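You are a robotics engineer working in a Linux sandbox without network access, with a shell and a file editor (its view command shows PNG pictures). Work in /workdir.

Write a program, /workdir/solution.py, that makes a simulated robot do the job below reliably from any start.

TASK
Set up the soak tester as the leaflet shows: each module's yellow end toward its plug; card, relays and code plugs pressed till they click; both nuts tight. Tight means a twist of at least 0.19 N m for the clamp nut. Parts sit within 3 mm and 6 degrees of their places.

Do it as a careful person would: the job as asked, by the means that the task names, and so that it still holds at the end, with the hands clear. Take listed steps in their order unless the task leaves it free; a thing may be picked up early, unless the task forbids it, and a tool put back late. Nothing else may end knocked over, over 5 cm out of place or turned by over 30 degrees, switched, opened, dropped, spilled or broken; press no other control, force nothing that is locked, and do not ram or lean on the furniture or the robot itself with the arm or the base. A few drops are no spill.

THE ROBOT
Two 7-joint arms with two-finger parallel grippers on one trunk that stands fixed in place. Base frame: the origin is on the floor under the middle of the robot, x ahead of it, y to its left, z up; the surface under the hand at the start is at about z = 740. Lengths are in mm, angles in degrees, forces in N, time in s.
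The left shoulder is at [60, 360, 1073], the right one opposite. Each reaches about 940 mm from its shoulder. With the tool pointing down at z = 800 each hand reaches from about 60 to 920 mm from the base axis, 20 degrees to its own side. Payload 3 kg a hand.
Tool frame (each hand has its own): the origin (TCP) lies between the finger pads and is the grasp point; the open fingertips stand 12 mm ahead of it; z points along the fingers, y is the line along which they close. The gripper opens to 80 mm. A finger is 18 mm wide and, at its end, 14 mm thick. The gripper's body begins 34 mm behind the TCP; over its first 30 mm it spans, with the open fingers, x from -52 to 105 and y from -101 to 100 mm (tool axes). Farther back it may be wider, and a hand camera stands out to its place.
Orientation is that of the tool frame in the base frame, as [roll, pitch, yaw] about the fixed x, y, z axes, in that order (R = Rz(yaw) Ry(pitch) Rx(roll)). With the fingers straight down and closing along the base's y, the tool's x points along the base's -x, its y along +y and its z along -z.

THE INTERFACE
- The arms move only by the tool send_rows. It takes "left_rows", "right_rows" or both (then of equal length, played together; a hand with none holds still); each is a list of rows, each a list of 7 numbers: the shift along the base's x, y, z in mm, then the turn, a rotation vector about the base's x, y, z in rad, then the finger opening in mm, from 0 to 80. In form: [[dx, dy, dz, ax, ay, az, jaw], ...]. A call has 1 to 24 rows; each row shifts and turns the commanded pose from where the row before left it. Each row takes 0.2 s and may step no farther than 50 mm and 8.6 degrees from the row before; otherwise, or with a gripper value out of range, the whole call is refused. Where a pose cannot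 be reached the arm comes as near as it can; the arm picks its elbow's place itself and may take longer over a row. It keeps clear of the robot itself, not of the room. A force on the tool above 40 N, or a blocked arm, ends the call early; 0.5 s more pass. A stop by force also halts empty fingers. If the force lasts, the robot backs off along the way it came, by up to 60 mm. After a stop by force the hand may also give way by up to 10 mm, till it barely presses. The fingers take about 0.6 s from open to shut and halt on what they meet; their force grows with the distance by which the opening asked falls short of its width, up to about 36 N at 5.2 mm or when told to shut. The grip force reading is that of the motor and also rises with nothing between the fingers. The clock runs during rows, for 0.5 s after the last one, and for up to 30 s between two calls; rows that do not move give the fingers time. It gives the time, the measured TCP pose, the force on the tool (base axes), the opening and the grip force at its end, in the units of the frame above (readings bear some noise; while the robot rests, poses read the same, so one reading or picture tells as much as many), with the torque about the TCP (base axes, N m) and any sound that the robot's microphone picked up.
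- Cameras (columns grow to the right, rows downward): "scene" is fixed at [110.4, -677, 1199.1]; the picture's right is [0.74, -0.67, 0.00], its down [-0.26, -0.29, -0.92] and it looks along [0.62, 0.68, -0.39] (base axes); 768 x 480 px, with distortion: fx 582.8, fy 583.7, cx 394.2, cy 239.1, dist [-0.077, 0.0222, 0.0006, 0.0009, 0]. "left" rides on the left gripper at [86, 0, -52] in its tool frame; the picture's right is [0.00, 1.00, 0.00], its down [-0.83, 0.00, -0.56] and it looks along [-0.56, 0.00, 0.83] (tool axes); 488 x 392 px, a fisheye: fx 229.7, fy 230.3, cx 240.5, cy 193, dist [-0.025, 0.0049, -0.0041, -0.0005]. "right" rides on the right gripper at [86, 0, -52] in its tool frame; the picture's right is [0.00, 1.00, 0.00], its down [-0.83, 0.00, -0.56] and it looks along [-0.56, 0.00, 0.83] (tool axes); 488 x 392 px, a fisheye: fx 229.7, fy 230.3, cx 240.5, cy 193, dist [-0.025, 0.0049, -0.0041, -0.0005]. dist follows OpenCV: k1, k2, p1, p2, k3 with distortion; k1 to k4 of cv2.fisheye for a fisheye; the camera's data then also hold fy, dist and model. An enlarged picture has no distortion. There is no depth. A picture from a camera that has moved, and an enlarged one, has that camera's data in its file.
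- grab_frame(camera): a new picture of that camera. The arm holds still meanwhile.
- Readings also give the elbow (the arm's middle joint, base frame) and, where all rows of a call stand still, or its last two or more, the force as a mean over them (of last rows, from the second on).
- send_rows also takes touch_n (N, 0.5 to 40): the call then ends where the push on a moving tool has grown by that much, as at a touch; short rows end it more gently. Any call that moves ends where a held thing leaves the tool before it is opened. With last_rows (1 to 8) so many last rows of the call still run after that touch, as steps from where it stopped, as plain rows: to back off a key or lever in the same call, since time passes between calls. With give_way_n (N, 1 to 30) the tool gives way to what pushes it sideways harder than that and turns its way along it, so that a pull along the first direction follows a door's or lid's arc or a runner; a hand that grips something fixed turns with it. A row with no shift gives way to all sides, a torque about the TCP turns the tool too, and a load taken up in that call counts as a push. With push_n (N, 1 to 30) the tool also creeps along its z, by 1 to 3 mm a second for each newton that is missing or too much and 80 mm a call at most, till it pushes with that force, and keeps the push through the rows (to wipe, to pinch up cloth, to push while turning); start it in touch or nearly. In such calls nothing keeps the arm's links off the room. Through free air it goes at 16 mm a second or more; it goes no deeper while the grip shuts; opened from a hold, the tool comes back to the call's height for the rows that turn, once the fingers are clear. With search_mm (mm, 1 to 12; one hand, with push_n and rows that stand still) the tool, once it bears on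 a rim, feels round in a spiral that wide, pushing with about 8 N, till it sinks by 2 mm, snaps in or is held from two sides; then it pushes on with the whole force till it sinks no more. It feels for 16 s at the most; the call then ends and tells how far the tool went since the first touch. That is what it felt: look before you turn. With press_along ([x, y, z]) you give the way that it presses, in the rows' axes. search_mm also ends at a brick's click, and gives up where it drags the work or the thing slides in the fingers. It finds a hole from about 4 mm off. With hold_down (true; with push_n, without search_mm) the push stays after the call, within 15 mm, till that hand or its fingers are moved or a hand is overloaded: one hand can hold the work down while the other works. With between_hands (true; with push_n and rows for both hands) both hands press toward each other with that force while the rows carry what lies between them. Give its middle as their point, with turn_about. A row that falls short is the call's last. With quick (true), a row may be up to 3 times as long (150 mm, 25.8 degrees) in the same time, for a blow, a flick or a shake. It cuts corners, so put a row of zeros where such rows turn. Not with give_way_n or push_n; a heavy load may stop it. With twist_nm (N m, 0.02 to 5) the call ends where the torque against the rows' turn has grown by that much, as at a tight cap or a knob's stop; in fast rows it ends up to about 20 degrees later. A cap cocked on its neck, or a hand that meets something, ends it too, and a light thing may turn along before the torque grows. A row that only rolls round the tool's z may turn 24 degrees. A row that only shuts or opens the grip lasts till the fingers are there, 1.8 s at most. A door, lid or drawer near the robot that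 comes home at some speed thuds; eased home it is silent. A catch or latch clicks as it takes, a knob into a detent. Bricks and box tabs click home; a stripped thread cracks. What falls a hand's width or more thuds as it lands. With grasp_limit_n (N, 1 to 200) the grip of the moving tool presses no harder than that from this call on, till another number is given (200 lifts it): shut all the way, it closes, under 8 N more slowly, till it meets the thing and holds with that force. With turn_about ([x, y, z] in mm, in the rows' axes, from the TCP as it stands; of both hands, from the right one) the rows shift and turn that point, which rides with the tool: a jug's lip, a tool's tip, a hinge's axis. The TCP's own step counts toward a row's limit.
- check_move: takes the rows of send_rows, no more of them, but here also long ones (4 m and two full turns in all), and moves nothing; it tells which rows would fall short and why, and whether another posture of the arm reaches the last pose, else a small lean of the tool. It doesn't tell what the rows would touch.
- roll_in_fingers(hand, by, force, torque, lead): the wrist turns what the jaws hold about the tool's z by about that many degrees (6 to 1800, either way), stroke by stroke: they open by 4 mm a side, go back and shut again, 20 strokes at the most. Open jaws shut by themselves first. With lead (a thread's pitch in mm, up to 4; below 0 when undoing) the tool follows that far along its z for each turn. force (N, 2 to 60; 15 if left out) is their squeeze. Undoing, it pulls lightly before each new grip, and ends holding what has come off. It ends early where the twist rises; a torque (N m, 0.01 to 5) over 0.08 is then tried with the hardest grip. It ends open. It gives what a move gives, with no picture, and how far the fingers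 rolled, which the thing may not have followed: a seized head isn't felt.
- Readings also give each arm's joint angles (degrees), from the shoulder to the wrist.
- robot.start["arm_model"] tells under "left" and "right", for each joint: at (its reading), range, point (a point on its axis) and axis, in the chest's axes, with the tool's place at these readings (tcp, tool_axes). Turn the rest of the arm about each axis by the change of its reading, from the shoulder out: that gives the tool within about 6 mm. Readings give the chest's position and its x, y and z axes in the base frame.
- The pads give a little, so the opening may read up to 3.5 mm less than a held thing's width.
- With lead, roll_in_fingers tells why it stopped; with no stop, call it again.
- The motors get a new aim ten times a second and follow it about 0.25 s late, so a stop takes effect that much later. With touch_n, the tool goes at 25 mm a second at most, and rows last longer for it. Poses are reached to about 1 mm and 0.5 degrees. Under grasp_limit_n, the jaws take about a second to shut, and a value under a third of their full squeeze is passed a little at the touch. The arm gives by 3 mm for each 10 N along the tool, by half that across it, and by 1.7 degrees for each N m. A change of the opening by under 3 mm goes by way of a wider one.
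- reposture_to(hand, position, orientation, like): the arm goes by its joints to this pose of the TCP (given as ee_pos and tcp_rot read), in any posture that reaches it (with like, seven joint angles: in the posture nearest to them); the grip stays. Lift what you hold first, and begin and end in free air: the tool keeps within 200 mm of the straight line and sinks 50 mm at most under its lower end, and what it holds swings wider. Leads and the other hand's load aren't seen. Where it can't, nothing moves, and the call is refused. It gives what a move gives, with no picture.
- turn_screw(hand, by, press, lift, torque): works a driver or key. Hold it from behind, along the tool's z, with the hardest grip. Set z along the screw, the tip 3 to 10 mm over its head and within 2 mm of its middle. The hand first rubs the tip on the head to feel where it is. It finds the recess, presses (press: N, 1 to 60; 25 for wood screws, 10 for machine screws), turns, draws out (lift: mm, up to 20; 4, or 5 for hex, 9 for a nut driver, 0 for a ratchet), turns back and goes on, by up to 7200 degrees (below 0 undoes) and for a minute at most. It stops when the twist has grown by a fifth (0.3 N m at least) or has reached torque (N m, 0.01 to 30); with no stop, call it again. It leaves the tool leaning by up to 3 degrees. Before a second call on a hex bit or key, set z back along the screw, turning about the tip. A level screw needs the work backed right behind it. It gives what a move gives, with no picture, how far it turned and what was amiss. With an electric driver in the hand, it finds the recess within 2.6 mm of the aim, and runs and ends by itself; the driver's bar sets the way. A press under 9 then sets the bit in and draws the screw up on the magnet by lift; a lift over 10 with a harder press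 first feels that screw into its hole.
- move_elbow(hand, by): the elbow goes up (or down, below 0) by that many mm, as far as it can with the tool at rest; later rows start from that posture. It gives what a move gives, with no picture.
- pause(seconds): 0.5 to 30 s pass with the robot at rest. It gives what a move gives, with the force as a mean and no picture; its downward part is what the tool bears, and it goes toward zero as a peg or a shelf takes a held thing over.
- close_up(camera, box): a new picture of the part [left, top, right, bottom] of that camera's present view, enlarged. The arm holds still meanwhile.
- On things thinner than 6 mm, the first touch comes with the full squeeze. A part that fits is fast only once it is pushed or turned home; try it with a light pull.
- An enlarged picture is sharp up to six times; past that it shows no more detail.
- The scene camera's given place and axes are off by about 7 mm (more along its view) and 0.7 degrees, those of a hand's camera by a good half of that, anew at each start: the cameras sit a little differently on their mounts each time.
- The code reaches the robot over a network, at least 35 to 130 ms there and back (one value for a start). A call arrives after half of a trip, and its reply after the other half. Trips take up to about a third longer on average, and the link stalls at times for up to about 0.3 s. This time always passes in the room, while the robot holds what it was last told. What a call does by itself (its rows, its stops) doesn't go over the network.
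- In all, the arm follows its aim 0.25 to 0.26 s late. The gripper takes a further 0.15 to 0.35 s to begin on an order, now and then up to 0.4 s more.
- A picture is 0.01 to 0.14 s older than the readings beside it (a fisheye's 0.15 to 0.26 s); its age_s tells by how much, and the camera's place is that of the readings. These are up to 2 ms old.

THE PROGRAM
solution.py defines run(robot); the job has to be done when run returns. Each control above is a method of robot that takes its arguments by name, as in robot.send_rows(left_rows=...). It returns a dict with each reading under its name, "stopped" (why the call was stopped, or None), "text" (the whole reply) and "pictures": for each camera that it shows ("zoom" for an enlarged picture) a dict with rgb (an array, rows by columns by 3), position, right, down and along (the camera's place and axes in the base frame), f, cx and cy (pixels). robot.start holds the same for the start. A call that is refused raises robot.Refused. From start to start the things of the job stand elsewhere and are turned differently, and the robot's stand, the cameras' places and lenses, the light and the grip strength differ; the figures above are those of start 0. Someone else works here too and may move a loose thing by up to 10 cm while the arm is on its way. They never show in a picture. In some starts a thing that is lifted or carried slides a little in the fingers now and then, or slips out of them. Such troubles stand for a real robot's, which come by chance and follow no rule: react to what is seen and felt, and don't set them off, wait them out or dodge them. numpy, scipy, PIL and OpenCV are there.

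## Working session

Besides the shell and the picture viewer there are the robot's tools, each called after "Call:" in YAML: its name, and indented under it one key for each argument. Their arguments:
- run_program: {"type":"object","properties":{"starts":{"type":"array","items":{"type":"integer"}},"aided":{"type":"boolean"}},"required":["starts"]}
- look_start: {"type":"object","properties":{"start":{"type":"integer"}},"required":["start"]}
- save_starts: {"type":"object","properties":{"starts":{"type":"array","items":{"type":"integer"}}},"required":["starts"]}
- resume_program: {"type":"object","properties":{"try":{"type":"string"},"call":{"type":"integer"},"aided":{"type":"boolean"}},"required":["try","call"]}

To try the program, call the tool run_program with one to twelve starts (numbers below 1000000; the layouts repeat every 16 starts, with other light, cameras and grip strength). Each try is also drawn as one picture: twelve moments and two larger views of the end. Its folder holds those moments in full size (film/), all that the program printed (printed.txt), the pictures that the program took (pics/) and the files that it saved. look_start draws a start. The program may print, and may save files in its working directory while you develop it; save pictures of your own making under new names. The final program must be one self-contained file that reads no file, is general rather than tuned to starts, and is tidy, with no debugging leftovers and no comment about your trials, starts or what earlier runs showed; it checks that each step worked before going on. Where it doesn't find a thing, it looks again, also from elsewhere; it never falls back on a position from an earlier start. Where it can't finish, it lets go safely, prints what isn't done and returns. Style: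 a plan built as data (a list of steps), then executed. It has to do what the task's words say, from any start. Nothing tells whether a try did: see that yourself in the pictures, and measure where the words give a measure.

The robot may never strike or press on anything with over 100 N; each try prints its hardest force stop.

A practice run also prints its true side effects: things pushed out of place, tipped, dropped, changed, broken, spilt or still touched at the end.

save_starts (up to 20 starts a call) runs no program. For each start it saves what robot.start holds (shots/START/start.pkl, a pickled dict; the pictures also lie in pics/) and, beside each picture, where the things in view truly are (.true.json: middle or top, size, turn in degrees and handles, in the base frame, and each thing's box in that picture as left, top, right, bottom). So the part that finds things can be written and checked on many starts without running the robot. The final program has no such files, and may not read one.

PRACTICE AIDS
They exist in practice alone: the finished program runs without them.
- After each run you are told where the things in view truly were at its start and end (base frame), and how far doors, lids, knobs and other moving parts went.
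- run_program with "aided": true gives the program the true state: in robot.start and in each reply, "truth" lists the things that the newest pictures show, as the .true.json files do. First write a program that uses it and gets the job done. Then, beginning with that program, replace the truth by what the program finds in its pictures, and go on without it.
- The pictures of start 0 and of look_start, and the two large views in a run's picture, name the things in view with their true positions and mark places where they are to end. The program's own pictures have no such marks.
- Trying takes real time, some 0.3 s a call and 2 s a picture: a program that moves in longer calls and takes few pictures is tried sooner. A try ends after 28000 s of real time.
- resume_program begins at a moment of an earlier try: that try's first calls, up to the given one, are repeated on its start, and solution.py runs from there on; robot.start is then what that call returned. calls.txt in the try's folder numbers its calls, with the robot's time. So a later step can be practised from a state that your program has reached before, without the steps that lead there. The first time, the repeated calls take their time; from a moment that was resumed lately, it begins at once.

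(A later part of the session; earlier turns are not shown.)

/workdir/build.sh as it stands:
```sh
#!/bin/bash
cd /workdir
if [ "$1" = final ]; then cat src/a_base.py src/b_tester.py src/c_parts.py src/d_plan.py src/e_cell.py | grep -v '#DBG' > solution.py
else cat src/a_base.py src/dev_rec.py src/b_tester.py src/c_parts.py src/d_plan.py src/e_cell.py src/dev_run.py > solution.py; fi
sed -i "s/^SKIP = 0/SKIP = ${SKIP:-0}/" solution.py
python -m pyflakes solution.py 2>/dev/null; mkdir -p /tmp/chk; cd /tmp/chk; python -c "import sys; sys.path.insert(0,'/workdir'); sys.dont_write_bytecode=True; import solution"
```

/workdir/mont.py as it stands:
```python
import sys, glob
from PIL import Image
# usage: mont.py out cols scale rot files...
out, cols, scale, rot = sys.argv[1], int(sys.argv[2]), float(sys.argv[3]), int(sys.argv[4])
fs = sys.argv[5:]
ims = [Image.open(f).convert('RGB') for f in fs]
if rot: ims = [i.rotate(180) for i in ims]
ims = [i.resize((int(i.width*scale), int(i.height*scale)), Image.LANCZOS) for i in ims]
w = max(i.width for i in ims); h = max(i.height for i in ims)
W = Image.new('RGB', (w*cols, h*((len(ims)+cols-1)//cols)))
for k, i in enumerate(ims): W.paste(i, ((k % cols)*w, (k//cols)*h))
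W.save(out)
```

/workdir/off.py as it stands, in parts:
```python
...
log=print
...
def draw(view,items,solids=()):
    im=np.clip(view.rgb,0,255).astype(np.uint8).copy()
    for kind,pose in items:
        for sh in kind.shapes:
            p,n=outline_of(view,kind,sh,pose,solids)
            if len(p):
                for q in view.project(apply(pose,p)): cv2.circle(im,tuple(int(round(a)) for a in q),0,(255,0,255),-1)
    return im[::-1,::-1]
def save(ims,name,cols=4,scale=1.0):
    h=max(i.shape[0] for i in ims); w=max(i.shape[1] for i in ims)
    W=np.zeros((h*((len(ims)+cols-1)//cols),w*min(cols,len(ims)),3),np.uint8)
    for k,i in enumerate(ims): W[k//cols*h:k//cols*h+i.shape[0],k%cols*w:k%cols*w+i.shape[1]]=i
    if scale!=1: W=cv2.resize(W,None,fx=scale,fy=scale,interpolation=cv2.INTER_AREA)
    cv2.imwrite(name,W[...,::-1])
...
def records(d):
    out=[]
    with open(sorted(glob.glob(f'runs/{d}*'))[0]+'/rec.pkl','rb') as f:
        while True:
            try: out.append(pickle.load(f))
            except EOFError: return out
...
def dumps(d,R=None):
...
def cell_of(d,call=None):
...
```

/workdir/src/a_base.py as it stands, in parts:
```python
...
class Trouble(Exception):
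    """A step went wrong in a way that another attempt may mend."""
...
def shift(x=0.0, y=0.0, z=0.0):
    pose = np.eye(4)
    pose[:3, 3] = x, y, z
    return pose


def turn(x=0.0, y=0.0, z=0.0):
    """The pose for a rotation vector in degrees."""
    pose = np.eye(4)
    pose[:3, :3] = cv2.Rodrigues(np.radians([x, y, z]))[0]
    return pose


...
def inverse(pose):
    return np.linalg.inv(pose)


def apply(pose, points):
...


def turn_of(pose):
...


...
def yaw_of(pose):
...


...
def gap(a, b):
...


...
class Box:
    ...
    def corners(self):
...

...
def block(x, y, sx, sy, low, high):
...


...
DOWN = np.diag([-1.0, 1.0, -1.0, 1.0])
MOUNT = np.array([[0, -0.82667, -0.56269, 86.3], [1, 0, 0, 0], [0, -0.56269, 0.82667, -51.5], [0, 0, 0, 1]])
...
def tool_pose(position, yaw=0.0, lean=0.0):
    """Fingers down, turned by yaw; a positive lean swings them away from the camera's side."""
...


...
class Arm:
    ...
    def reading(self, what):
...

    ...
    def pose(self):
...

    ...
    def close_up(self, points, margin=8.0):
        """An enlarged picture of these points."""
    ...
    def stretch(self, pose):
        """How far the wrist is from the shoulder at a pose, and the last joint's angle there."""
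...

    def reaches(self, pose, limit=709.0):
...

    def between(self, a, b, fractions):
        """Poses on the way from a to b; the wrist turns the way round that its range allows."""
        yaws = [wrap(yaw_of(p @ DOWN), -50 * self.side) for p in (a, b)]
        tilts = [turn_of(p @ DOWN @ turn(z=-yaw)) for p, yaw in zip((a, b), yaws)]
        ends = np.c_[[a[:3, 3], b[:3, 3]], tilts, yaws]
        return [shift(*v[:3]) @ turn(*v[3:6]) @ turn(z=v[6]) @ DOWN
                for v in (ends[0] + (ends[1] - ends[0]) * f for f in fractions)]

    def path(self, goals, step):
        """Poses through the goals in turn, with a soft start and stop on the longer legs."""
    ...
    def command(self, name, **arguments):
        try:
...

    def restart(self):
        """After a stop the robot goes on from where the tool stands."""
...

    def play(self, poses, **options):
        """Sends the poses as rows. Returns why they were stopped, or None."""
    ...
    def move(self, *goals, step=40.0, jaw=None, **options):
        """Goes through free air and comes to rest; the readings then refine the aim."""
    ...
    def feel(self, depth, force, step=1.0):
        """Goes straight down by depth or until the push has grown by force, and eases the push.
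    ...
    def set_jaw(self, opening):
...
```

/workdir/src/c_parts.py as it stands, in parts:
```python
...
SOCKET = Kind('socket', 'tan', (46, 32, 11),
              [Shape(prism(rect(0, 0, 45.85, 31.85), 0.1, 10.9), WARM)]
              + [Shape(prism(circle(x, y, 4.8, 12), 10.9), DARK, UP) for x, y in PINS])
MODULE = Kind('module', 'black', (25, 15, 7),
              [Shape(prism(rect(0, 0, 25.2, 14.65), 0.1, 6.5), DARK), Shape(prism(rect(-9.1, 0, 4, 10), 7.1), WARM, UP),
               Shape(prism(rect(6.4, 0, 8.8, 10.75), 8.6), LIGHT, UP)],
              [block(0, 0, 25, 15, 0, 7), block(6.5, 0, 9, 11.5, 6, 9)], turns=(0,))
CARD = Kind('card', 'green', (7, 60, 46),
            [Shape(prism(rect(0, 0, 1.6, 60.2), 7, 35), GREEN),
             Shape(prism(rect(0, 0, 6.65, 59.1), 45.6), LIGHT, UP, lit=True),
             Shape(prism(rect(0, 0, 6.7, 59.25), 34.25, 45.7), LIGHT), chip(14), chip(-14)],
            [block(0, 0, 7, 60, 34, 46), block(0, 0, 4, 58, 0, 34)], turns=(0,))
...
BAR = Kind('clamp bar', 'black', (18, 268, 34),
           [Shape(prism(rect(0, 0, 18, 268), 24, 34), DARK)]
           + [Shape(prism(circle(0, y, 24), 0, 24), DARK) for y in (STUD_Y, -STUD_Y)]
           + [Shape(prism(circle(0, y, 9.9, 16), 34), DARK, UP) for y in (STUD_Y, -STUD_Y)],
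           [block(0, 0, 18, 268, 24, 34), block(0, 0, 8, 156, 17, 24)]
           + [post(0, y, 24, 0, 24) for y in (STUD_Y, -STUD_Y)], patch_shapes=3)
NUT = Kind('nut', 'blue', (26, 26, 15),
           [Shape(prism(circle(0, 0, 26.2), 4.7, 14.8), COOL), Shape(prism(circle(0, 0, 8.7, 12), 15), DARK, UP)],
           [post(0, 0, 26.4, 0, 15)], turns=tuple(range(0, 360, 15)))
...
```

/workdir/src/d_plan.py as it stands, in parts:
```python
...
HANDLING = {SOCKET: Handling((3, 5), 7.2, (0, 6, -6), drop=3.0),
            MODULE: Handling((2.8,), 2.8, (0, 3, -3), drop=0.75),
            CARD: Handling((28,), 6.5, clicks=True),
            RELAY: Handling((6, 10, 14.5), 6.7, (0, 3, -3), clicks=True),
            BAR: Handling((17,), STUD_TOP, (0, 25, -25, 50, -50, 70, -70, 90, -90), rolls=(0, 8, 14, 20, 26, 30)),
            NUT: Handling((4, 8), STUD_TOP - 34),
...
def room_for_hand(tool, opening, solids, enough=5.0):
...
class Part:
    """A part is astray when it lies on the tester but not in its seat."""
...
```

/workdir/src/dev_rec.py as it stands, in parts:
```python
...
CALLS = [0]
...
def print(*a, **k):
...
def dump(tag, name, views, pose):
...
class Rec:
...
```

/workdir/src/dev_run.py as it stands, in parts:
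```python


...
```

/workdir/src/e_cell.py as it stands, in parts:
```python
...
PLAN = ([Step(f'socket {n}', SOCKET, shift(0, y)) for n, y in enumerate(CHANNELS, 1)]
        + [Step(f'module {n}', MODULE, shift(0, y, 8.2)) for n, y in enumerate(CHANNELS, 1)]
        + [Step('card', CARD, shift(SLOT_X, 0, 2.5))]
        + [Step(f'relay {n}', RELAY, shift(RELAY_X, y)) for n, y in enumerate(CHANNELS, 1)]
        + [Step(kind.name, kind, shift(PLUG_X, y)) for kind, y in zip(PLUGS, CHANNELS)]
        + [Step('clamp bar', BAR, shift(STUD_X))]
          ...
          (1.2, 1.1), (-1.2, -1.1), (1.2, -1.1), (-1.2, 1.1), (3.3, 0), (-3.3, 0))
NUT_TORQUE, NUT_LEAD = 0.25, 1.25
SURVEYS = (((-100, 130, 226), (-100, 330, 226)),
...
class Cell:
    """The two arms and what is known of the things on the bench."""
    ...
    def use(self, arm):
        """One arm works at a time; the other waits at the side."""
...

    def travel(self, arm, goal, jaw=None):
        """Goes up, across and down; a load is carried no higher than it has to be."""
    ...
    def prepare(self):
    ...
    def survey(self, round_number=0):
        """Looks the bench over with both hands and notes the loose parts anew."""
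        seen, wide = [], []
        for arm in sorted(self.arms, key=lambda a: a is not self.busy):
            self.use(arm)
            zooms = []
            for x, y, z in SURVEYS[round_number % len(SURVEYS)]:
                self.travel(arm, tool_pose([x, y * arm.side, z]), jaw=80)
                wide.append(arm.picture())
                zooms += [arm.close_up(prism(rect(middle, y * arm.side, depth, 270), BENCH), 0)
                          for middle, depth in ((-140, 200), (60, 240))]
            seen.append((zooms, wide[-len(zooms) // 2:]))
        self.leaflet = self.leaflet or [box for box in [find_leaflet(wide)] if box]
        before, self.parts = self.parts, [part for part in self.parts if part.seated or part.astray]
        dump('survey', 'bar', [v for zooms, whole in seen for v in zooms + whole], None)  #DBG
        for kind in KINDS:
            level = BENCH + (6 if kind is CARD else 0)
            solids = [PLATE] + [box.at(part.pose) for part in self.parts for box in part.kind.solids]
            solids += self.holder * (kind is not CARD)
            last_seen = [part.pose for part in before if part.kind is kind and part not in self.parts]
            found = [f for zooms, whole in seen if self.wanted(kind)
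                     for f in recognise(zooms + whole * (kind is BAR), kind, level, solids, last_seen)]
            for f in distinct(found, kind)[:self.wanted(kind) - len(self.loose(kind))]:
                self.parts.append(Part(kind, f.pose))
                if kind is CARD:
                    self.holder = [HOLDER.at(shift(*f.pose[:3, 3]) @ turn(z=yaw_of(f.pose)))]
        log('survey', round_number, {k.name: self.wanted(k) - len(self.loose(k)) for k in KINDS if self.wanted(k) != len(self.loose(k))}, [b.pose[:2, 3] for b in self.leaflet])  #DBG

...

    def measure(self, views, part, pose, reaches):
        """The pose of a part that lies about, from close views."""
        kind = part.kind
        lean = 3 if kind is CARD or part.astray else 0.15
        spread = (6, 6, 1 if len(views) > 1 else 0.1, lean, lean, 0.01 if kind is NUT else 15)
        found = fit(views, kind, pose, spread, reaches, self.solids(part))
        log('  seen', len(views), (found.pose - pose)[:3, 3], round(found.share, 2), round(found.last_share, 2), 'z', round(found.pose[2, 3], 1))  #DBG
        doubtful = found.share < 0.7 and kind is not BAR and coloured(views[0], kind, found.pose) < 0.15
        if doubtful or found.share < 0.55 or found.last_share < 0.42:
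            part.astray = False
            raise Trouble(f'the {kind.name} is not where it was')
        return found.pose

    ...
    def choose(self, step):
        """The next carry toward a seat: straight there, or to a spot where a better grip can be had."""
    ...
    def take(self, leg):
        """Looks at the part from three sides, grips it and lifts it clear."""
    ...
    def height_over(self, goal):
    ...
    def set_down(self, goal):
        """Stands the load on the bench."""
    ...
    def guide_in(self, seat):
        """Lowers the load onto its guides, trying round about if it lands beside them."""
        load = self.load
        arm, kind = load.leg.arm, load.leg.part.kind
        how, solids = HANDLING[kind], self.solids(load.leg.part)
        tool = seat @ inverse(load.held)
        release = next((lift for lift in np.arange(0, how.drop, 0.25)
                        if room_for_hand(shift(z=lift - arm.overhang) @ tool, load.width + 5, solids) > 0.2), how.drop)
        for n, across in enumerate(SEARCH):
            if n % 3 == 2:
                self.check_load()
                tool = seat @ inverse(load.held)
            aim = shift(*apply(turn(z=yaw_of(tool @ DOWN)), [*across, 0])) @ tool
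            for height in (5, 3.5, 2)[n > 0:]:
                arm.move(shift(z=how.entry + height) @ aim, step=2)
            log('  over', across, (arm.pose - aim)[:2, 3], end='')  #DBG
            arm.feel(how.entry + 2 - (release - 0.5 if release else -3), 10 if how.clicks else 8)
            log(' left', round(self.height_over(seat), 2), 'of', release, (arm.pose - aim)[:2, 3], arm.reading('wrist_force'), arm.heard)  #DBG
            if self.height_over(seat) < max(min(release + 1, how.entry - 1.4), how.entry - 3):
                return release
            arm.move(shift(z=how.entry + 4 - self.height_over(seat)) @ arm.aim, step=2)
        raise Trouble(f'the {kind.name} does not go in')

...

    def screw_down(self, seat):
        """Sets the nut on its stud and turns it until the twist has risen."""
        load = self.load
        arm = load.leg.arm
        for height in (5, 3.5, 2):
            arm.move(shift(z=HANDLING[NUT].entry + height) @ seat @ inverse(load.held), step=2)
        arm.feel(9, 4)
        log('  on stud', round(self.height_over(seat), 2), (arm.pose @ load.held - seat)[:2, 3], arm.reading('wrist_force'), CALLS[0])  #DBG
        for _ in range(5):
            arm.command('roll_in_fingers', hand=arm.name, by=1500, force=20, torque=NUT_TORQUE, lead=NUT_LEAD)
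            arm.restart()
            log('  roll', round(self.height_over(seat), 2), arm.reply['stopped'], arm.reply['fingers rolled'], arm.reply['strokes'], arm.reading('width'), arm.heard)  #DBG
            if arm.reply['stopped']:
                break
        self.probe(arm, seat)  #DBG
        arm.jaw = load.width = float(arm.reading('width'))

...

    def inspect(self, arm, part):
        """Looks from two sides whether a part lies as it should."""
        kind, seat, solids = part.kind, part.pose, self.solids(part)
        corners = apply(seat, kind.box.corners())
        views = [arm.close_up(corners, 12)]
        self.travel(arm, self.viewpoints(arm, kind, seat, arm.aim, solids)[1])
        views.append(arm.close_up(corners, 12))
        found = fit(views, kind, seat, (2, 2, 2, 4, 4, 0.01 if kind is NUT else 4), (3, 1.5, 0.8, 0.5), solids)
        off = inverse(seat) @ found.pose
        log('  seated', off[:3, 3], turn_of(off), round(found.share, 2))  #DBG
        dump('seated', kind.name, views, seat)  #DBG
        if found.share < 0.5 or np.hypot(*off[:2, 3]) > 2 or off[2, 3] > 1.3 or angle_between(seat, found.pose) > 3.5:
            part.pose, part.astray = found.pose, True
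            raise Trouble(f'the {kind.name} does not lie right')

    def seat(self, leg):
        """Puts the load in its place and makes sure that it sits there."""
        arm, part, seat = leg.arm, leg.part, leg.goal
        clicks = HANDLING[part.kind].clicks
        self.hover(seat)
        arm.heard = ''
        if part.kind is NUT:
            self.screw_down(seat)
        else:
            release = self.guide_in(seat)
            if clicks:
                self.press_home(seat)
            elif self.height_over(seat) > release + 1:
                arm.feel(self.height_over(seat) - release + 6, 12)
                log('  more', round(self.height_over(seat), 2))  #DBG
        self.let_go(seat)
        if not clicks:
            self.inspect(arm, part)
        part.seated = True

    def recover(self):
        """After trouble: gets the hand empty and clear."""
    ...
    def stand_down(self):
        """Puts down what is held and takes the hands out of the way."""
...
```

```bash
cd /workdir; grep -c 'left the tool' runs/01[3456]*/log.txt | grep -v ':0' | tr '\n' ' '; echo; W=170 ./lg 016_start21 | sed -n '/socket 4 call/,$p' | grep -vE '^ (over|seen 3|grip|seated)' | cut -c1-150; W=170 ./lg 016_start21 | sed -n '/^card call/,$p' | grep -E '^ (over|seen|grip|hand)' | head -30;  W=170 ./lg 016_start29 | grep -A3 -B4 'left the tool'; W=170 ./lg 016_start17 | grep -A8 -B4 'left the tool'; ./lg 016_start30 | sed -n '/right nut call/,$p'
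```

```text
runs/013_start0/log.txt:2 runs/014_start11/log.txt:1 runs/016_start17/log.txt:1 runs/016_start21/log.txt:4 runs/016_start29/log.txt:2 
socket 4 call 143 left via [-190. 60.] 2.2 [ 29.98 228.05] 44 grip 32.0 [ 0. 0. 15.] [0. 0. 0.]
!! socket 4: the left arm was stopped: stopped in row 11 (left hand): the held thing left the tool; the commanded pose is now the measured one
TROUBLE call 156 [-94.97 131.18 26.25] 
LOST socket from [ 29.98 228.05 -14.2 ] stop [-94.62 131.07 89.7 ] call 158 
survey 0 {} [array([254.35, -91.29])]
socket 4 call 181 left via [-130. 0.] 3.6 [-17.56 190.24] -145 grip 46.0 [ 0. 0. 15.] [ 0. 0. 90.]
!! socket 4: the left arm was stopped: stopped in row 12 (left hand): the held thing left the tool; the commanded pose is now the measured one
TROUBLE call 194 [-118.27 21.98 28.9 ] 
LOST socket from [-17.56 190.24 -14.18] stop [-116.74 24.11 88.6 ] call 196 
survey 1 {} [array([254.35, -91.29])]
socket 4 call 227 left via [-190. 120.] 1.5 [-88.56 82.58] 4 grip 32.0 [ 0. 0. 15.] [0. 0. 0.]
 hand [-0. 0.02 0.03] [ 0. 0. -0.] 1.0 31.4
 down 0.12
socket 4 call 245 right final 8.1 [-190. 120.] 0 grip 46.0 [ 0. 0. 17.6] [ 3. -3. 90.]
 hand [ 0.03 -0. -0.1 ] [-0.04 -0. -0.05] 0.78 45.8
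module 1 call 268 left final 8.4 [ 50.63 322.8 ] 1 grip 15.0 [ 0. 0. 15.4] [ 0. -4. 0.]
 hand [-0. 0.01 -0.01] [ 0.03 -0. -0.11] 0.99 13.7
module 2 call 291 left final 9.3 [-13.69 291.77] -13 grip 15.0 [ 0. 0. 16.41] [ 0. -12. 0.]
!! module 2: the left arm was stopped: stopped in row 13 (left hand): the held thing left the tool; the commanded pose is now the measured one
TROUBLE call 303 [ -8.96 165.46 67.52] 
LOST module from [-13.69 291.77 -14.37] stop [ -8.99 168.17 89.72] call 305 
survey 0 {} [array([254.35, -91.29])]
module 2 call 328 left final 8.7 [-15.61 263.68] -11 grip 15.0 [ 0. 0. 16.41] [ 0. -12. 0.]
 hand [-0. -0.02 -0. ] [ 0.03 -0. -0.04] 0.98 13.5
module 3 call 351 left final 12.1 [-28.97 339.46] -15 grip 15.0 [ 0. 0. 17.48] [ 0. -25. 0.]
!! module 3: the left arm was stopped: stopped in row 12 (left hand): the held thing left the tool; the commanded pose is now the measured one
TROUBLE call 363 [-25.92 199.45 36.83] 
LOST module from [-28.97 339.46 -13.8 ] stop [-25.18 203.29 90.13] call 365 
survey 0 {} [array([254.35, -91.29])]
module 3 call 388 left final 12.1 [-22.16 385.62] 18 grip 15.0 [ 0. 0. 17.48] [ 0. -25. 0.]
 hand [-0. 0.02 -0.09] [ 0.06 -0. -0.11] 0.98 14.4
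 hand [-0. -0.01 -0.03] [ 0.06 0. -0.11] 0.96 14.4
 hand [-0. -0.01 0.01] [ 0.04 -0. -0.09] 0.98 14.4
 hand [-0. 0.01 -0.02] [ 0.03 -0. -0.03] 0.96 14.4
 hand [-0. 0. -0.98] [ 0.02 -0. -0.01] 0.97 14.4
!! module 3: the module does not go in
TROUBLE call 473 [ -1.81 -24. 31.36] 
 hand [-0.01 0.02 -0.09] [-0.04 0. -0.04] 0.91 14.4
 down -0.01
survey 1 {} [array([254.35, -91.29])]
module 3 call 506 left final 12.1 [-29.45 304.82] -14 grip 15.0 [ 0. 0. 17.48] [ 0. -25. 0.]
 hand [-0. 0.01 0.03] [-0.03 -0. -0.01] 0.96 14.1
module 4 call 530 left via [-190. 60.] 2.0 [-23.03 385.58] 17 grip 15.0 [ 0. 0. 14.8] [0. 0. 0.]
 hand [-0. -0.02 -0.13] [ 0.06 -0. -0.18] 0.96 14.0
 down -0.17
module 4 call 547 right final 7.7 [-190. 60.] 0 grip 15.0 [ 0. 0. 14.8] [0. 0. 0.]
 hand [-0. -0. -0.07] [ 0.03 -0. -0.07] 0.99 14.1
card call 571 right final 3.4 [ 114.43 -306.83] -8 grip 60.0 [ 0. 0. 42.35] [ 0. -20. 0.]
!! card: the card is not where it was
TROUBLE call 575 [ 118.4 -358.4 157.51] 
survey 0 {} [array([254.35, -91.29])]
card call 594 right final 3.4 [ 115.14 -306.48] -6 grip 60.0 [ 0. 0. 42.35] [ 0. -20. 0.]
 hand [-0. 0.06 1.02] [-0.02 -0. 0.07] 0.5 59.7
 hand [0. 0.09 0.2 ] [-0.04 -0. 0.03] 0.49 59.7
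 hand [0. 0. 0.05] [-0.03 -0. 0.01] 0.48 59.7
 hand [0. 0.05 0.62] [-0.1 -0. 0.07] 0.51 59.7
 hand [ 0. -0.04 0.02] [-0.02 -0. 0. ] 0.5 59.7
!! card: the card does not go in
TROUBLE call 666 [61.88 -0.84 55.6 ] snappopsnappopsnappopsnapsnappopsnappopsnappopsnappopsnappop
 hand [0.01 0.03 0.49] [-0.04 -0. -0.02] 0.5 59.7
!! card: the right arm was stopped: stopped in row 3 (right hand): the force on the tool changed by as much as was asked; the commanded pose now lies 
TROUBLE call 670 [ 113.87 -306.78 47.16] snappopsnappopsnappopsnapsnappopsnappopsnappopsnappopsnappop
 hand [ 0. 0.02 -1.23] [ 0.01 0. -0.12] 0.5 59.7
 down 11.14
survey 1 {'card': 1} [array([254.35, -91.29])]
!! card: no card is within reach
TROUBLE call 701 [-71.73 436.97 198.73] 
survey 2 {'card': 1, 'relay': 1} [array([254.35, -91.29])]
!! card: no card is within reach
TROUBLE call 720 [-140.24 -391.22 259.63] snappopsnappopsnappopsnapsnappopsnappopsnappopsnappopsnappop
!! NOT DONE card: given up
 seen 3 [ 0.04 -0.34 -0.4 ] 0.85 0.62 z -7.5
 grip 59.6 [-0.03 -0.19 -0.05] [ 0.1 0. -0.21] 0.7
 hand [-0. 0.06 1.02] [-0.02 -0. 0.07] 0.5 59.7
 over (0, 0) [ 0.92 -0.67] left 4.42 of 0.0 [0.44 0.03] [2.8 1.5 1.4] snap
 over (1.1, 0) [-0.66 0.03] left 4.42 of 0.0 [-0.66 0.03] [-0.3 0. 0.6] snap
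 hand [0. 0.09 0.2 ] [-0.04 -0. 0.03] 0.49 59.7
 over (-1.1, 0) [ 0.7 -0.35] left 4.71 of 0.0 [1.21 0.05] [ 5.6 2.9 -0.7] snappopsnap
 over (0, 0.9) [-1. -0.24] left 4.51 of 0.0 [ 0.31 -0.94] [ 3.4 -1.5 0.6] snappopsnappopsnap
 over (0, -0.9) [-0.19 0.76] left 4.51 of 0.0 [0.21 0.96] [0.2 0.4 1.2] snappopsnappopsnappopsnap
 hand [0. 0. 0.05] [-0.03 -0. 0.01] 0.48 59.7
 over (2.2, 0) [-0.2 -0.37] left 4.46 of 0.0 [-0.59 0.03] [-2.7 0.4 -0.6] snappopsnappopsnappopsnapsnap
 over (-2.2, 0) [ 0.8 -0.67] left 3.95 of 0.0 [ 0.21 -0.17] [ 5.3 2.2 -0.6] snappopsnappopsnappopsnapsnappopsnap
 over (1.2, 1.1) [-2.3 -0.37] left 10.66 of 0.0 [-0.8 -0.17] [ 0.9 -2.5 1.4] snappopsnappopsnappopsnapsnappopsnappop
 hand [0. 0.05 0.62] [-0.1 -0. 0.07] 0.51 59.7
 over (-1.2, -1.1) [0.51 1.61] left 4.36 of 0.0 [1.12 1.11] [15.1 4.5 -2.2] snappopsnappopsnappopsnapsnappopsnappopsnap
 over (1.2, -1.1) [-1.18 1.21] left 4.35 of 0.0 [-1.28 1.11] [ 1.2 2.5 -0.9] snappopsnappopsnappopsnapsnappopsnappopsnap
 over (-1.2, 1.1) [ 0. -0.59] left 11.36 of 0.0 [ 0.3 -0.49] [ 1.4 -0.8 0.9] snappopsnappopsnappopsnapsnappopsnappopsnappop
 hand [ 0. -0.04 0.02] [-0.02 -0. 0. ] 0.5 59.7
 over (3.3, 0) [-2.5 0.67] left 3.84 of 0.0 [-1.59 -0.03] [-3.5 -5.1 2.5] snappopsnappopsnappopsnapsnappopsnappopsnappopsnap
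 over (-3.3, 0) [0.4 0.57] left 4.07 of 0.0 [ 3.11 -0.14] [ 7.9 2.2 -1.7] snappopsnappopsnappopsnapsnappopsnappopsnappopsnappopsnap
 hand [0.01 0.03 0.49] [-0.04 -0. -0.02] 0.5 59.7
 hand [ 0. 0.02 -1.23] [ 0.01 0. -0.12] 0.5 59.7
 down -0.18
socket 4 call 179 right final 8.1 [-130. 0.] 0 grip 46.0 [ 0. 0. 17.6] [ 3. -3. 90.]
 seen 3 [-0.05 -0.06 -0.37] 1.0 1.0 z -14.1
 grip 45.7 [ 0.07 -0. 0.43] [-0.05 -0. 0.06] 1.0
!! socket 4: the right arm was stopped: stopped in row 11 (right hand): the held thing left the tool; the commanded pose is now the measured one
TROUBLE call 192 [-87.55 -72.6 32.44] 
LOST socket from [-130. 0. -13.8] stop [-88.06 -71.54 91.64] call 194 
survey 0 {} [array([ 275.52, -104.12])]
--
 seated [0.67 0.12 0.29] [-0.24 -0.48 -0.68] 0.98
card call 455 right final 3.2 [ 63.6 -339. ] -29 grip 60.0 [ 0. 0. 42.35] [ 0. -20. 0.]
 seen 3 [ 0.24 0.16 -0.18] 0.86 0.62 z -8.0
 grip 59.4 [-0.08 -0.14 -0.08] [ 0.05 -0. 0.01] 0.85
!! card: the right arm was stopped: stopped in row 17 (right hand): the held thing left the tool; the commanded pose is now the measured one
TROUBLE call 467 [ 62.08 -16.55 54.42] 
LOST card from [ 63.6 -339. -7.86] stop [ 62.58 -17.97 91.72] call 469 
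survey 0 {'card': 1} [array([ 275.52, -104.12])]
 seated [ 0.45 -0.26 -0.02] [-0.19 -0.26 0.08] 1.0
socket 2 call 98 right final 8.9 [-112.61 207.34] -7 grip 46.0 [ 0. 0. 18.14] [ 6. -6. 90.]
 seen 3 [ 0.17 0.15 -0.52] 1.0 1.0 z -14.3
 grip 45.8 [ 0.14 -0.02 0.1 ] [-0.05 -0. -0.01] 1.0
!! socket 2: the right arm was stopped: stopped in row 20 (right hand): the held thing left the tool; the commanded pose is now the measured one
TROUBLE call 111 [-0.64 24.32 34.39] 
LOST socket from [-112.61 207.34 -14.11] stop [-0.47 24.14 90.26] call 113 
survey 0 {} [array([231.15, 6.17])]
socket 2 call 136 left final 16.3 [ 17.38 204.17] 9 grip 46.0 [ 0. 0. 19.89] [-24. 24. 88.]
 seen 3 [ 0.04 -0.28 -0.07] 0.81 0.46 z -13.6
 grip 45.2 [0.13 0.02 0.03] [ 0.22 0. -0.16] 1.0
 hand [ 0.02 -0. -0.09] [ 0.05 -0. 0. ] 0.98 45.2
 over (0, 0) [-0.3 0.29] left 0.81 of 2.0 [-0.18 0.48] [ 0.7 -0.2 -0.4] 
right nut call 602 right final 1.4 [ 39.52 -166.15] -66 grip 26.0 [ 0. 0. 16.] [0. 0. 0.]
 seen 3 [-0.05 0.06 0.18] 0.97 0.9 z -14.5
 grip 25.1 [-0.1 -0.04 0.82] [-0. -0. -0.] 1.0
 hand [-0. 0.02 -0.03] [ 0.01 -0. 0. ] 1.0 25.1
 on stud 7.55 [0.08 0.09] [ 1.9 0. -2.1] 620
 roll 8.36 the grip shut on nothing 100.0 2 0.1 
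 probe 34.2 [(1.3, 0.13), (2.6, 0.18), (4.0, 0.17), (5.6, 0.14), (7.1, 0.18), (8.6, 0.11), (14.8, 0.2), (20.6, 0.17), (26.6, 0.15), (32.7, 0.14), (38.5, 0.21), (44.6, 0.12)] 
 seated [-1.63 -1.46 1. ] [-9.67 -0.43 -0. ] 0.1
!! right nut: the nut does not lie right
TROUBLE call 642 [ 23.11 -59.08 164.15] 
right nut call 644 right final 1.2 [ 6.37 -123.46] 75 grip 26.0 [ 0. 0. 16.] [0. 0. 0.]
!! right nut: the nut is not where it was
TROUBLE call 646 [ 14.76 -82.33 121.6 ] 
survey 0 {'nut': 1} [array([249.5 , -69.16])]
!! right nut: no nut is within reach
TROUBLE call 665 [-99.59 331.32 225.59] 
survey 1 {'nut': 1} [array([249.5 , -69.16])]
!! right nut: no nut is within reach
TROUBLE call 692 [ -71.56 -439.98 201.42] 
survey 2 {'nut': 1} [array([249.5 , -69.16])]
!! right nut: no nut is within reach
TROUBLE call 711 [-139.86 389.57 259.95] 
!! NOT DONE right nut: given up
```

```bash
cd /workdir; cat > t.py <<'E'
from off import *
ims=[]
for d in ('016_start17','016_start21','016_start29'):
    for tag,k,vs,p in dumps(d):
        if tag=='lost' and (k is not SOCKET or d=='016_start17'):
            print(d,k.name,len(vs)); ims+=[np.clip(v.rgb,0,255).astype(np.uint8)[::-1,::-1] for v in vs[:2]]
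save(ims,'/tmp/a.png',4,0.75)
D=[x for x in dumps('016_start21') if x[1] is CARD and x[0] in('take','hand')]
save([draw(D[0][2][3],[(CARD,D[0][3])]),draw(D[1][2][0],[(CARD,D[1][3])])],'/tmp/b.png',2)
E
python t.py; python mont.py /tmp/c.png 2 0.8 0 runs/016_start30/film/11_*.png runs/016_start29/film/11_*.png; cat runs/016_start30/calls.txt | sed -n '618,626p'
```

```text
016_start17 socket 4
016_start21 module 4
016_start21 module 4
016_start29 card 4
618 1298.1 s send_rows
619 1299.3 s send_rows
620 1300.5 s send_rows
621 1321.6 s roll_in_fingers
622 1323.0 s send_rows
623 1325.1 s send_rows
624 1326.3 s send_rows
625 1327.5 s send_rows
626 1328.6 s send_rows
```

View /tmp/a.png

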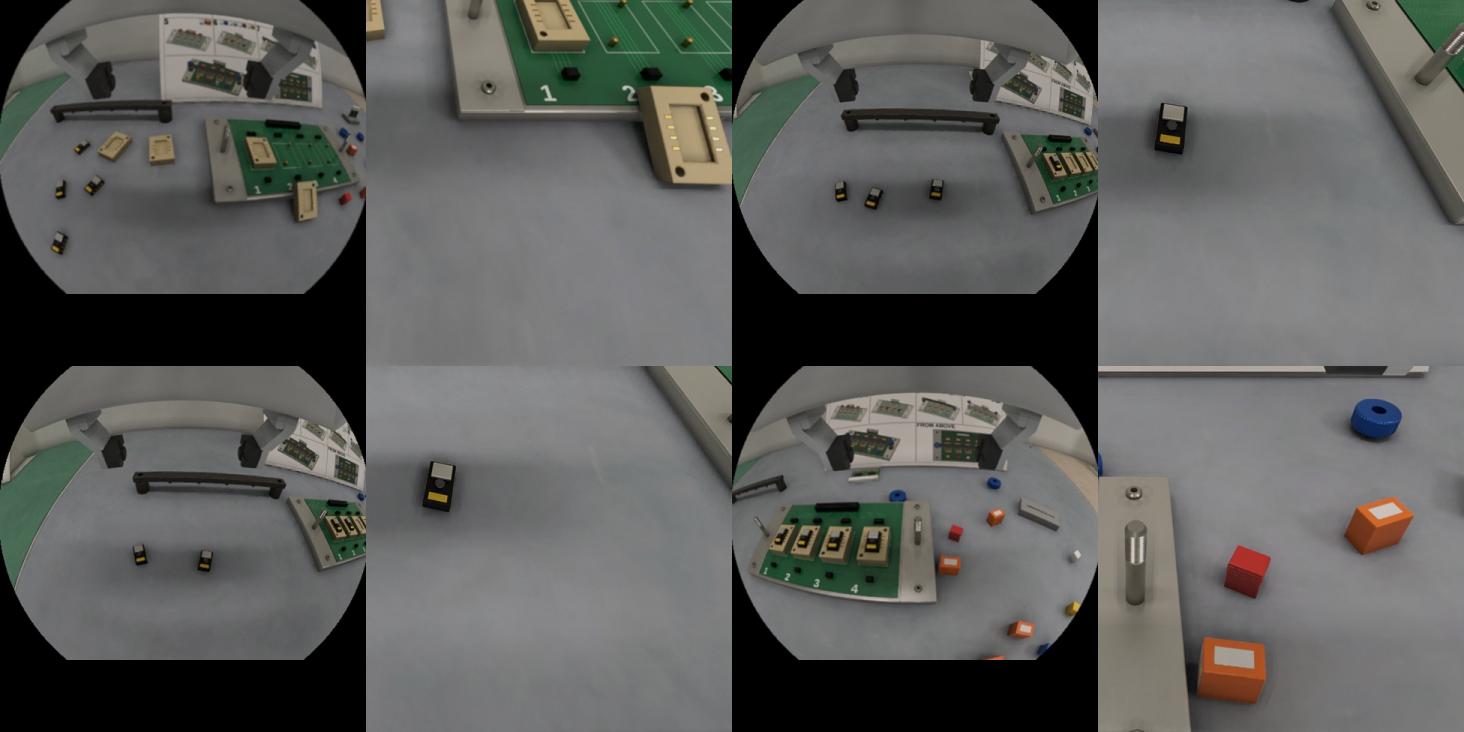

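View /tmp/b.png

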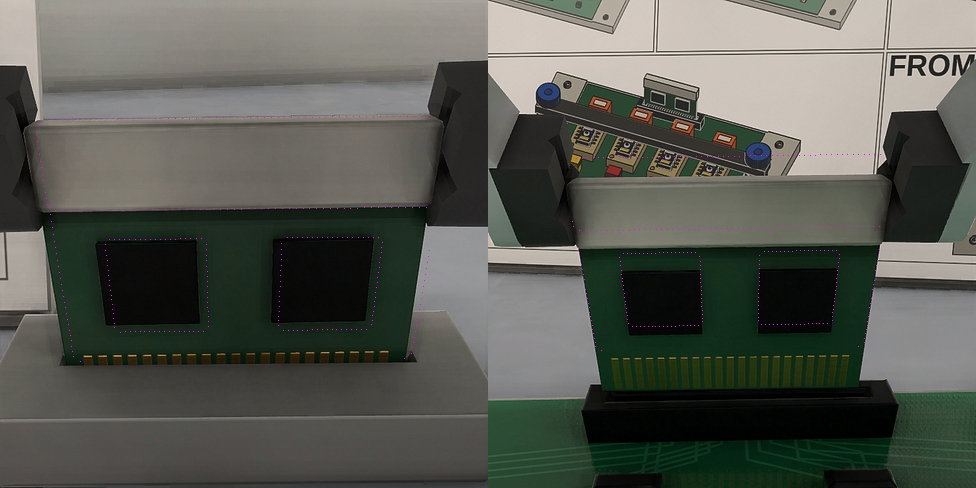

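View /tmp/c.png

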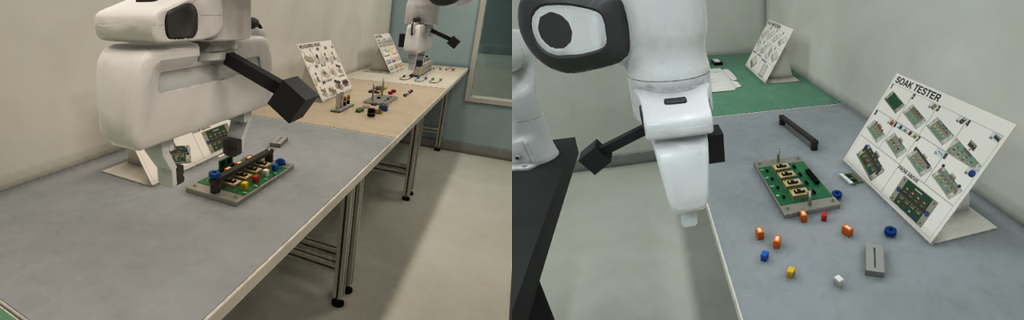

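```bash
cd /workdir; cat > t.py <<'E'
from off import *
R=records('016_start30'); D=dumps('016_start30',R)
ims=[]
h=[x for x in D if x[0]=='hand'][-1]; ims.append(draw(h[2][0],[(NUT,h[3])]))
s=[x for x in D if x[0]=='seated'][-1]; ims+=[np.clip(v.rgb,0,255).astype(np.uint8)[::-1,::-1] for v in s[2]]
sv=[x for x in D if x[0]=='survey'][1]; ims+=[np.clip(v.rgb,0,255).astype(np.uint8)[::-1,::-1] for v in sv[2][:2]]
h=[x for x in D if x[0]=='hand'][-2]; ims.append(draw(h[2][0],[(NUT,h[3])]))
save(ims,'/tmp/a.png',3,0.9)
for i in range(616,623):
    r=R[i][2]; print(i,R[i][0],r['right_ee_pos'],r['right_tcp_rot'],r['right_wrist_force'],r['right_wrist_torque'],r['right_joint angles'][-1],r['stopped'],r.get('heard'))
E
python t.py
```

```text
Traceback (most recent call last):
  File "/workdir/t.py", line 10, in <module>
    r=R[i][2]; print(i,R[i][0],r['right_ee_pos'],r['right_tcp_rot'],r['right_wrist_force'],r['right_wrist_torque'],r['right_joint angles'][-1],r['stopped'],r.get('heard'))
                               ~^^^^^^^^^^^^^^^^
KeyError: 'right_ee_pos'
```

View /tmp/a.png

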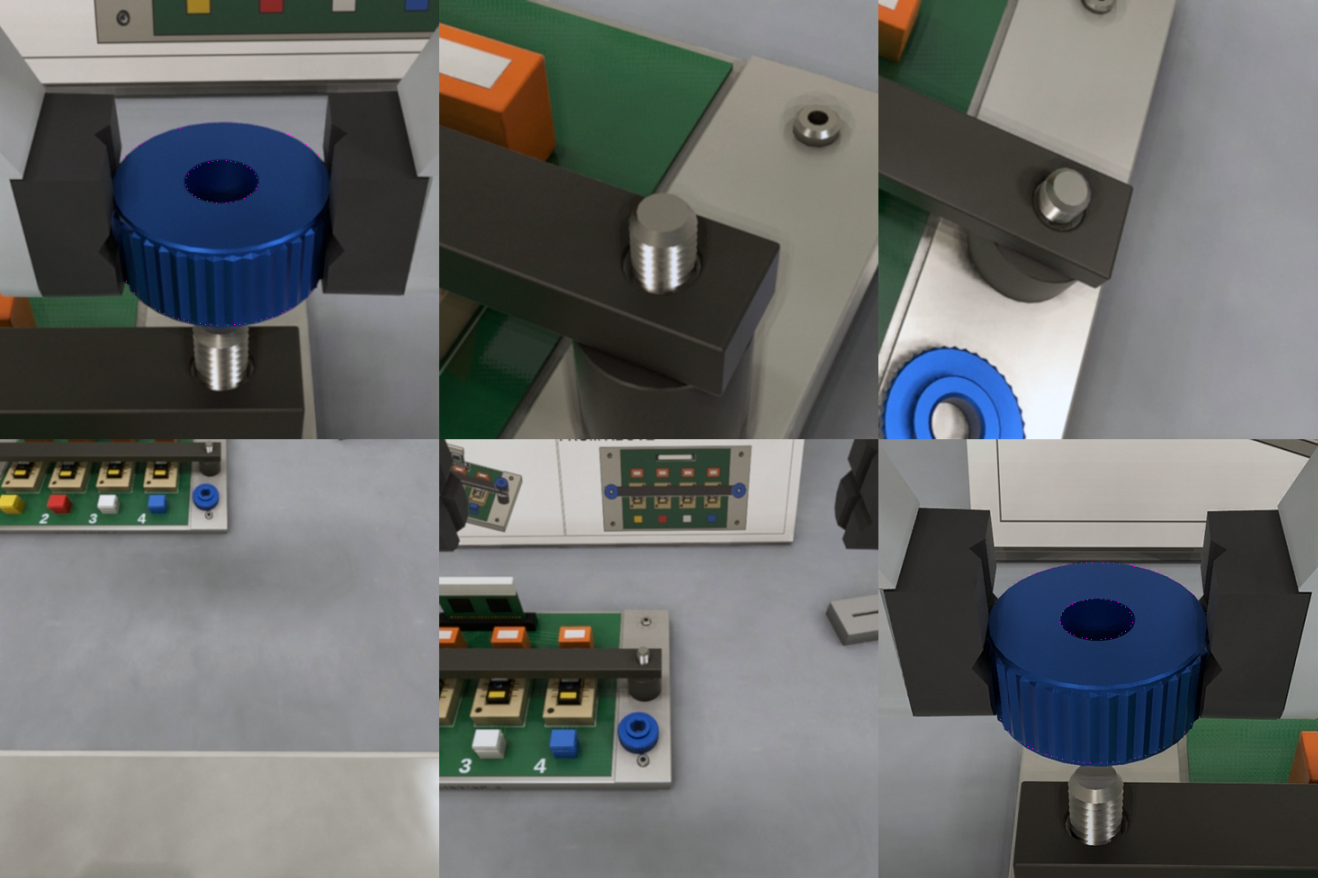

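```bash
cd /workdir; python - <<'E'
def sub(f,a,b,n=1):
    s=open(f).read(); assert s.count(a)>=1,(f,a); open(f,'w').write(s.replace(a,b) if n==0 else s.replace(a,b,n))
def between(f,a,b,new):
    s=open(f).read(); i=s.index(a); j=s.index(b,i) if b else len(s); open(f,'w').write(s[:i]+new+s[j:])
a='src/a_base.py'; c='src/c_parts.py'; d='src/d_plan.py'; e='src/e_cell.py'
sub(e,"    def measure(self, views, part, pose, reaches):",'''    def look_round(self, point, size):
        """Close views of a spot from four sides, by the hand that gets the farthest round it."""
        solids, best = self.solids(), (np.inf, None, None)
        for arm in self.arms:
            options = []
            for yaw, lean, ahead in product(range(-135, 136, 45), (0, 15, 30), (0, 40, 80)):
                tool = tool_pose(point, yaw, lean) @ shift(-ahead, 0, -70 - 0.8 * size)
                if arm.reaches(tool, 700) and room_for_hand(tool, 80, solids, 21) > 20:
                    ray = (tool @ MOUNT)[:3, 3] - point
                    options.append((tool, ray / np.linalg.norm(ray)))
            chosen = sorted(options, key=lambda option: option[1][2])[-1:]
            while len(chosen) < min(4, len(options)):
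                chosen.append(min(options, key=lambda option: max(option[1] @ ray for _, ray in chosen)))
            bunching = sum(a[1] @ b[1] for a, b in combinations(chosen, 2)) - 0.1 * (arm is self.busy)
            if len(chosen) == 4 and bunching < best[0]:
                best = (bunching, arm, [tool for tool, _ in chosen])
        _, arm, tools = best
        if arm is None:
            return []
        self.use(arm)
        views = []
        for tool in sorted(tools, key=lambda tool: arm.stretch(tool)[1]):
            self.travel(arm, tool, jaw=80)
            views.append(arm.close_up(block(0, 0, size, size, -size / 4, size / 4).at(shift(*point)).corners(), 14))
        return views

    def measure(self, views, part, pose, reaches):''')
between(e,"    def screw_down(self, seat):","    def inspect(",'''    def screw_on(self, seat):
        """Sets the nut on its stud, turns it till the thread has caught, and runs it down."""
        load = self.load
        arm = load.leg.arm
        yaws = arm.stroke(seat @ inverse(load.held))
        arm.move(shift(z=HANDLING[NUT].entry + 8) @ seat @ turn(z=yaws[0]) @ inverse(load.held))
        for height in (5, 3.5, 2):
            arm.move(shift(z=HANDLING[NUT].entry + height) @ seat @ turn(z=yaws[0]) @ inverse(load.held), step=2)
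        arm.feel(9, 4)
        log('  on stud', round(self.height_over(seat), 2), (arm.pose @ load.held - seat)[:2, 3], arm.reading('wrist_force'), CALLS[0], yaws[0], yaws[-1])  #DBG
        arm.play([arm.aim @ turn(z=yaws[0] - yaw) for yaw in yaws], push_n=5)
        arm.restart()
        log('  caught', round(self.height_over(seat), 2), (arm.pose @ load.held - seat)[:2, 3], arm.reading('wrist_force'), arm.reply['stopped'])  #DBG
        for _ in range(5):
            arm.command('roll_in_fingers', hand=arm.name, by=1500, force=20, torque=0.15, lead=NUT_LEAD)
            arm.restart()
            log('  roll', round(self.height_over(seat), 2), arm.reply['stopped'], arm.reply['fingers rolled'], arm.reply['strokes'], arm.reading('width'), arm.heard)  #DBG
            if arm.reply['stopped']:
                break
        arm.jaw = load.width = NUT.size[0] + 10

    def tighten(self, arm, seat):
        """Turns a nut that is down with the hardest grip, until the wrist feels enough twist."""
        start = seat @ tool_pose((0, 0, 16), 30 - 50 * arm.side - yaw_of(seat))
        self.travel(arm, shift(z=30) @ start, jaw=NUT.size[0] + 12)
        for torque in NUT_TORQUES:
            arm.move(start, step=6, touch_n=8)
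            if abs(arm.set_jaw(0) - NUT.size[0]) > 4:
                raise Trouble('the nut is not on its stud')
            twists = []
            for _ in range(3):
                arm.play([arm.aim])
                twists.append(arm.reading('wrist_torque')[2])
            stopped = arm.play([start @ turn(z=3 * k) for k in range(1, 25)],
                               twist_nm=max(torque - float(np.mean(twists)), 0.1))
            log('  twist', torque, np.round(twists, 2), stopped and stopped[:90], arm.reading('wrist_torque')[2], arm.reading('grasp_force'), arm.heard)  #DBG
            arm.set_jaw(NUT.size[0] + 12)
            if stopped and 'torque' in stopped:
                return
        raise Trouble('the nut does not come tight')

''')
sub(e,"self.screw_down(seat)","self.screw_on(seat)")
sub(e,"NUT_TORQUE, NUT_LEAD = 0.25, 1.25","NUT_LEAD, NUT_TORQUES = 1.25, (0.34, 0.28, 0.24, 0.24)")
sub(e,'''        if not clicks:
            self.inspect(arm, part)
''','''        if not clicks:
            self.inspect(arm, part)
        if part.kind is NUT:
            self.tighten(arm, seat)
''')
sub(a,"    def between(self, a, b, fractions):",'''    def stroke(self, pose):
        """The turns about the vertical, from a pose, that make up the wrist's longest clockwise stroke."""
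        middle = -58 * self.side - yaw_of(pose @ DOWN)
        return middle + np.linspace(125, -125, 22)

    def between(self, a, b, fractions):''')
sub(e,"            if self.height_over(seat) < max(min(release + 1","            if 'snap' in arm.heard or self.height_over(seat) < max(min(release + 1")
open('src/dev_drop.py','w').write('''

def truth_of(arm, kind, taken):
    names = {'socket': 'test socket', 'module': 'reference module', 'card': 'logger card', 'nut': 'nut'}
    r = arm.robot.grab_frame(camera=arm.name)
    name = names.get(kind.name, 'code plug' if 'plug' in kind.name else kind.name)
    T = r['truth']; T = T['things'] if isinstance(T, dict) else T
    return [t for t in T if name in t['name']]


def run(robot):
    robot = Rec(robot)
    cell = Cell(robot)
    cell.prepare()
    cell.survey()
    rng = np.random.default_rng(int(abs(cell.arms[0].correction[0, 3]) * 1e6))
    for n, step in enumerate(PLAN):
        drop = rng.random() < (1 if step.kind in (CARD,) else 0.5 if step.kind in (BAR, NUT) else 0.3 if n < 8 else 0.6)
        if n < 8 and n % 2 and not drop: pass
        try:
            if not drop:
                if step.kind is MODULE and not any(p.kind is SOCKET and p.seated and gap(p.pose, step.seat) < 12 for p in cell.parts): continue
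                if step.kind is NUT and not any(p.kind is BAR and p.seated and gap(p.pose, PLAN[17].seat) < 1 for p in cell.parts): drop = True
                else:
                    for _ in range(2):
                        leg = cell.choose(step); cell.take(leg)
                        if leg.final: cell.seat(leg); break
                        cell.set_down(leg.goal)
                    continue
            leg = cell.choose(step)
            if leg is None: continue
            cell.take(leg)
            if not leg.final and rng.random() < 0.6:
                cell.set_down(leg.goal); leg = cell.choose(step); cell.take(leg)
            arm, load = leg.arm, cell.load
            goal = shift(z=HANDLING[step.kind].entry + 8 if leg.final else 9) @ leg.goal @ inverse(load.held)
            real = arm.move; got = []
            arm.move = lambda *goals, **kw: got.extend(goals)
            cell.travel(arm, goal); arm.move = real
            poses = arm.path(got, 25); k = int(rng.integers(2, max(len(poses) - 3, 3)))
            axes = arm.frame[:3, :3]; poses = poses[:min(k + 5, len(poses))]
            if len(poses) > 24: arm.play(poses[:-24]); k -= len(poses) - 24; poses = poses[-24:]
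            rows = [np.r_[axes @ (b - a)[:3, 3], axes @ np.radians(turn_of(b @ inverse(a))), 0 if i < k else load.width + 3] for i, (a, b) in enumerate(zip([arm.aim, *poses], poses))]
            arm.command('send_rows', **{f'{arm.name}_rows': np.round(rows, 5).tolist()}); arm.restart()
            cell.load = None; arm.set_jaw(load.width + 6)
            at = poses[min(k + 1, len(poses) - 1)] @ load.held
            arm.move(shift(z=60) @ arm.aim)
            cell.parts.remove(leg.part)
            for back in range(0, 200, 20):
                p = tool_pose([at[0, 3] - back, at[1, 3], 170], 0, 10)
                if arm.reaches(p): break
            cell.travel(arm, p, jaw=80)
            T = truth_of(arm, step.kind, None)
            known = [apply(p.pose, p.kind.box.pose[:3, 3]) for p in cell.parts]
            T = [(apply(inverse(arm.frame), t['centre']), t) for t in T]
            T = [(c, t) for c, t in T if min(np.linalg.norm(c - q) for q in known) > 7]
            if not T: log('DROP', step.kind.name, at[:3, 3], 'not seen'); continue
            c, t = min(T, key=lambda x: np.linalg.norm(x[0] - at[:3, 3]))
            log('DROP', step.kind.name, at[:3, 3], '->', c, 'yaw', t['yaw'], 'tilt', t['tilt'], t['foot_top_z'])
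            views = cell.look_round(c, max(step.kind.size))
            dump('stray', step.kind.name, views, (c, t, [(p.kind.name, p.pose) for p in cell.parts]))
            part = Part(step.kind, shift(*(c - [0, 0, step.kind.size[2] / 2])) @ turn(z=t['yaw'] + 90), seated=True); cell.parts.append(part)
            if rng.random() < 0.25 or step.kind in (CARD, BAR):
                cell.survey(int(rng.integers(3)))
        except (Trouble, AttributeError) as trouble:
            log('!!', step.name, trouble)
            try: cell.recover(); cell.survey()
            except Trouble as t: log('!!', t); cell.load = None
    cell.survey(0)
    cell.stand_down()
''')
E
sed -i 's/src\/dev_run.py > /src\/${MAIN:-dev_run}.py > /' build.sh; sed -i "s/dump('survey', 'bar', \[v for zooms, whole in seen for v in zooms + whole\], None)/dump('survey', 'bar', [v for zooms, whole in seen for v in zooms + whole], [(p.kind.name, p.pose) for p in before])/" src/e_cell.py; MAIN=dev_drop ./build.sh
cat > t.py <<'E'
from off import *
c=cell_of('016_start30')
for arm,y in zip(c.arms,(122,-122)):
    p=tool_pose((8,y,60)); ys=arm.stroke(p)
    print([ (round(a),round(arm.stretch(tool_pose((8,y,60),a))[1])) for a in ys[[0,10,-1]]], [arm.reaches(tool_pose((8,y,60),a)) for a in ys[[0,-1]]])
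E
python t.py
```

```text
[(67, 89), (-52, -30), (-183, -161)] [np.True_, np.True_]
[(183, -169), (64, -49), (-67, 81)] [np.True_, np.True_]
```

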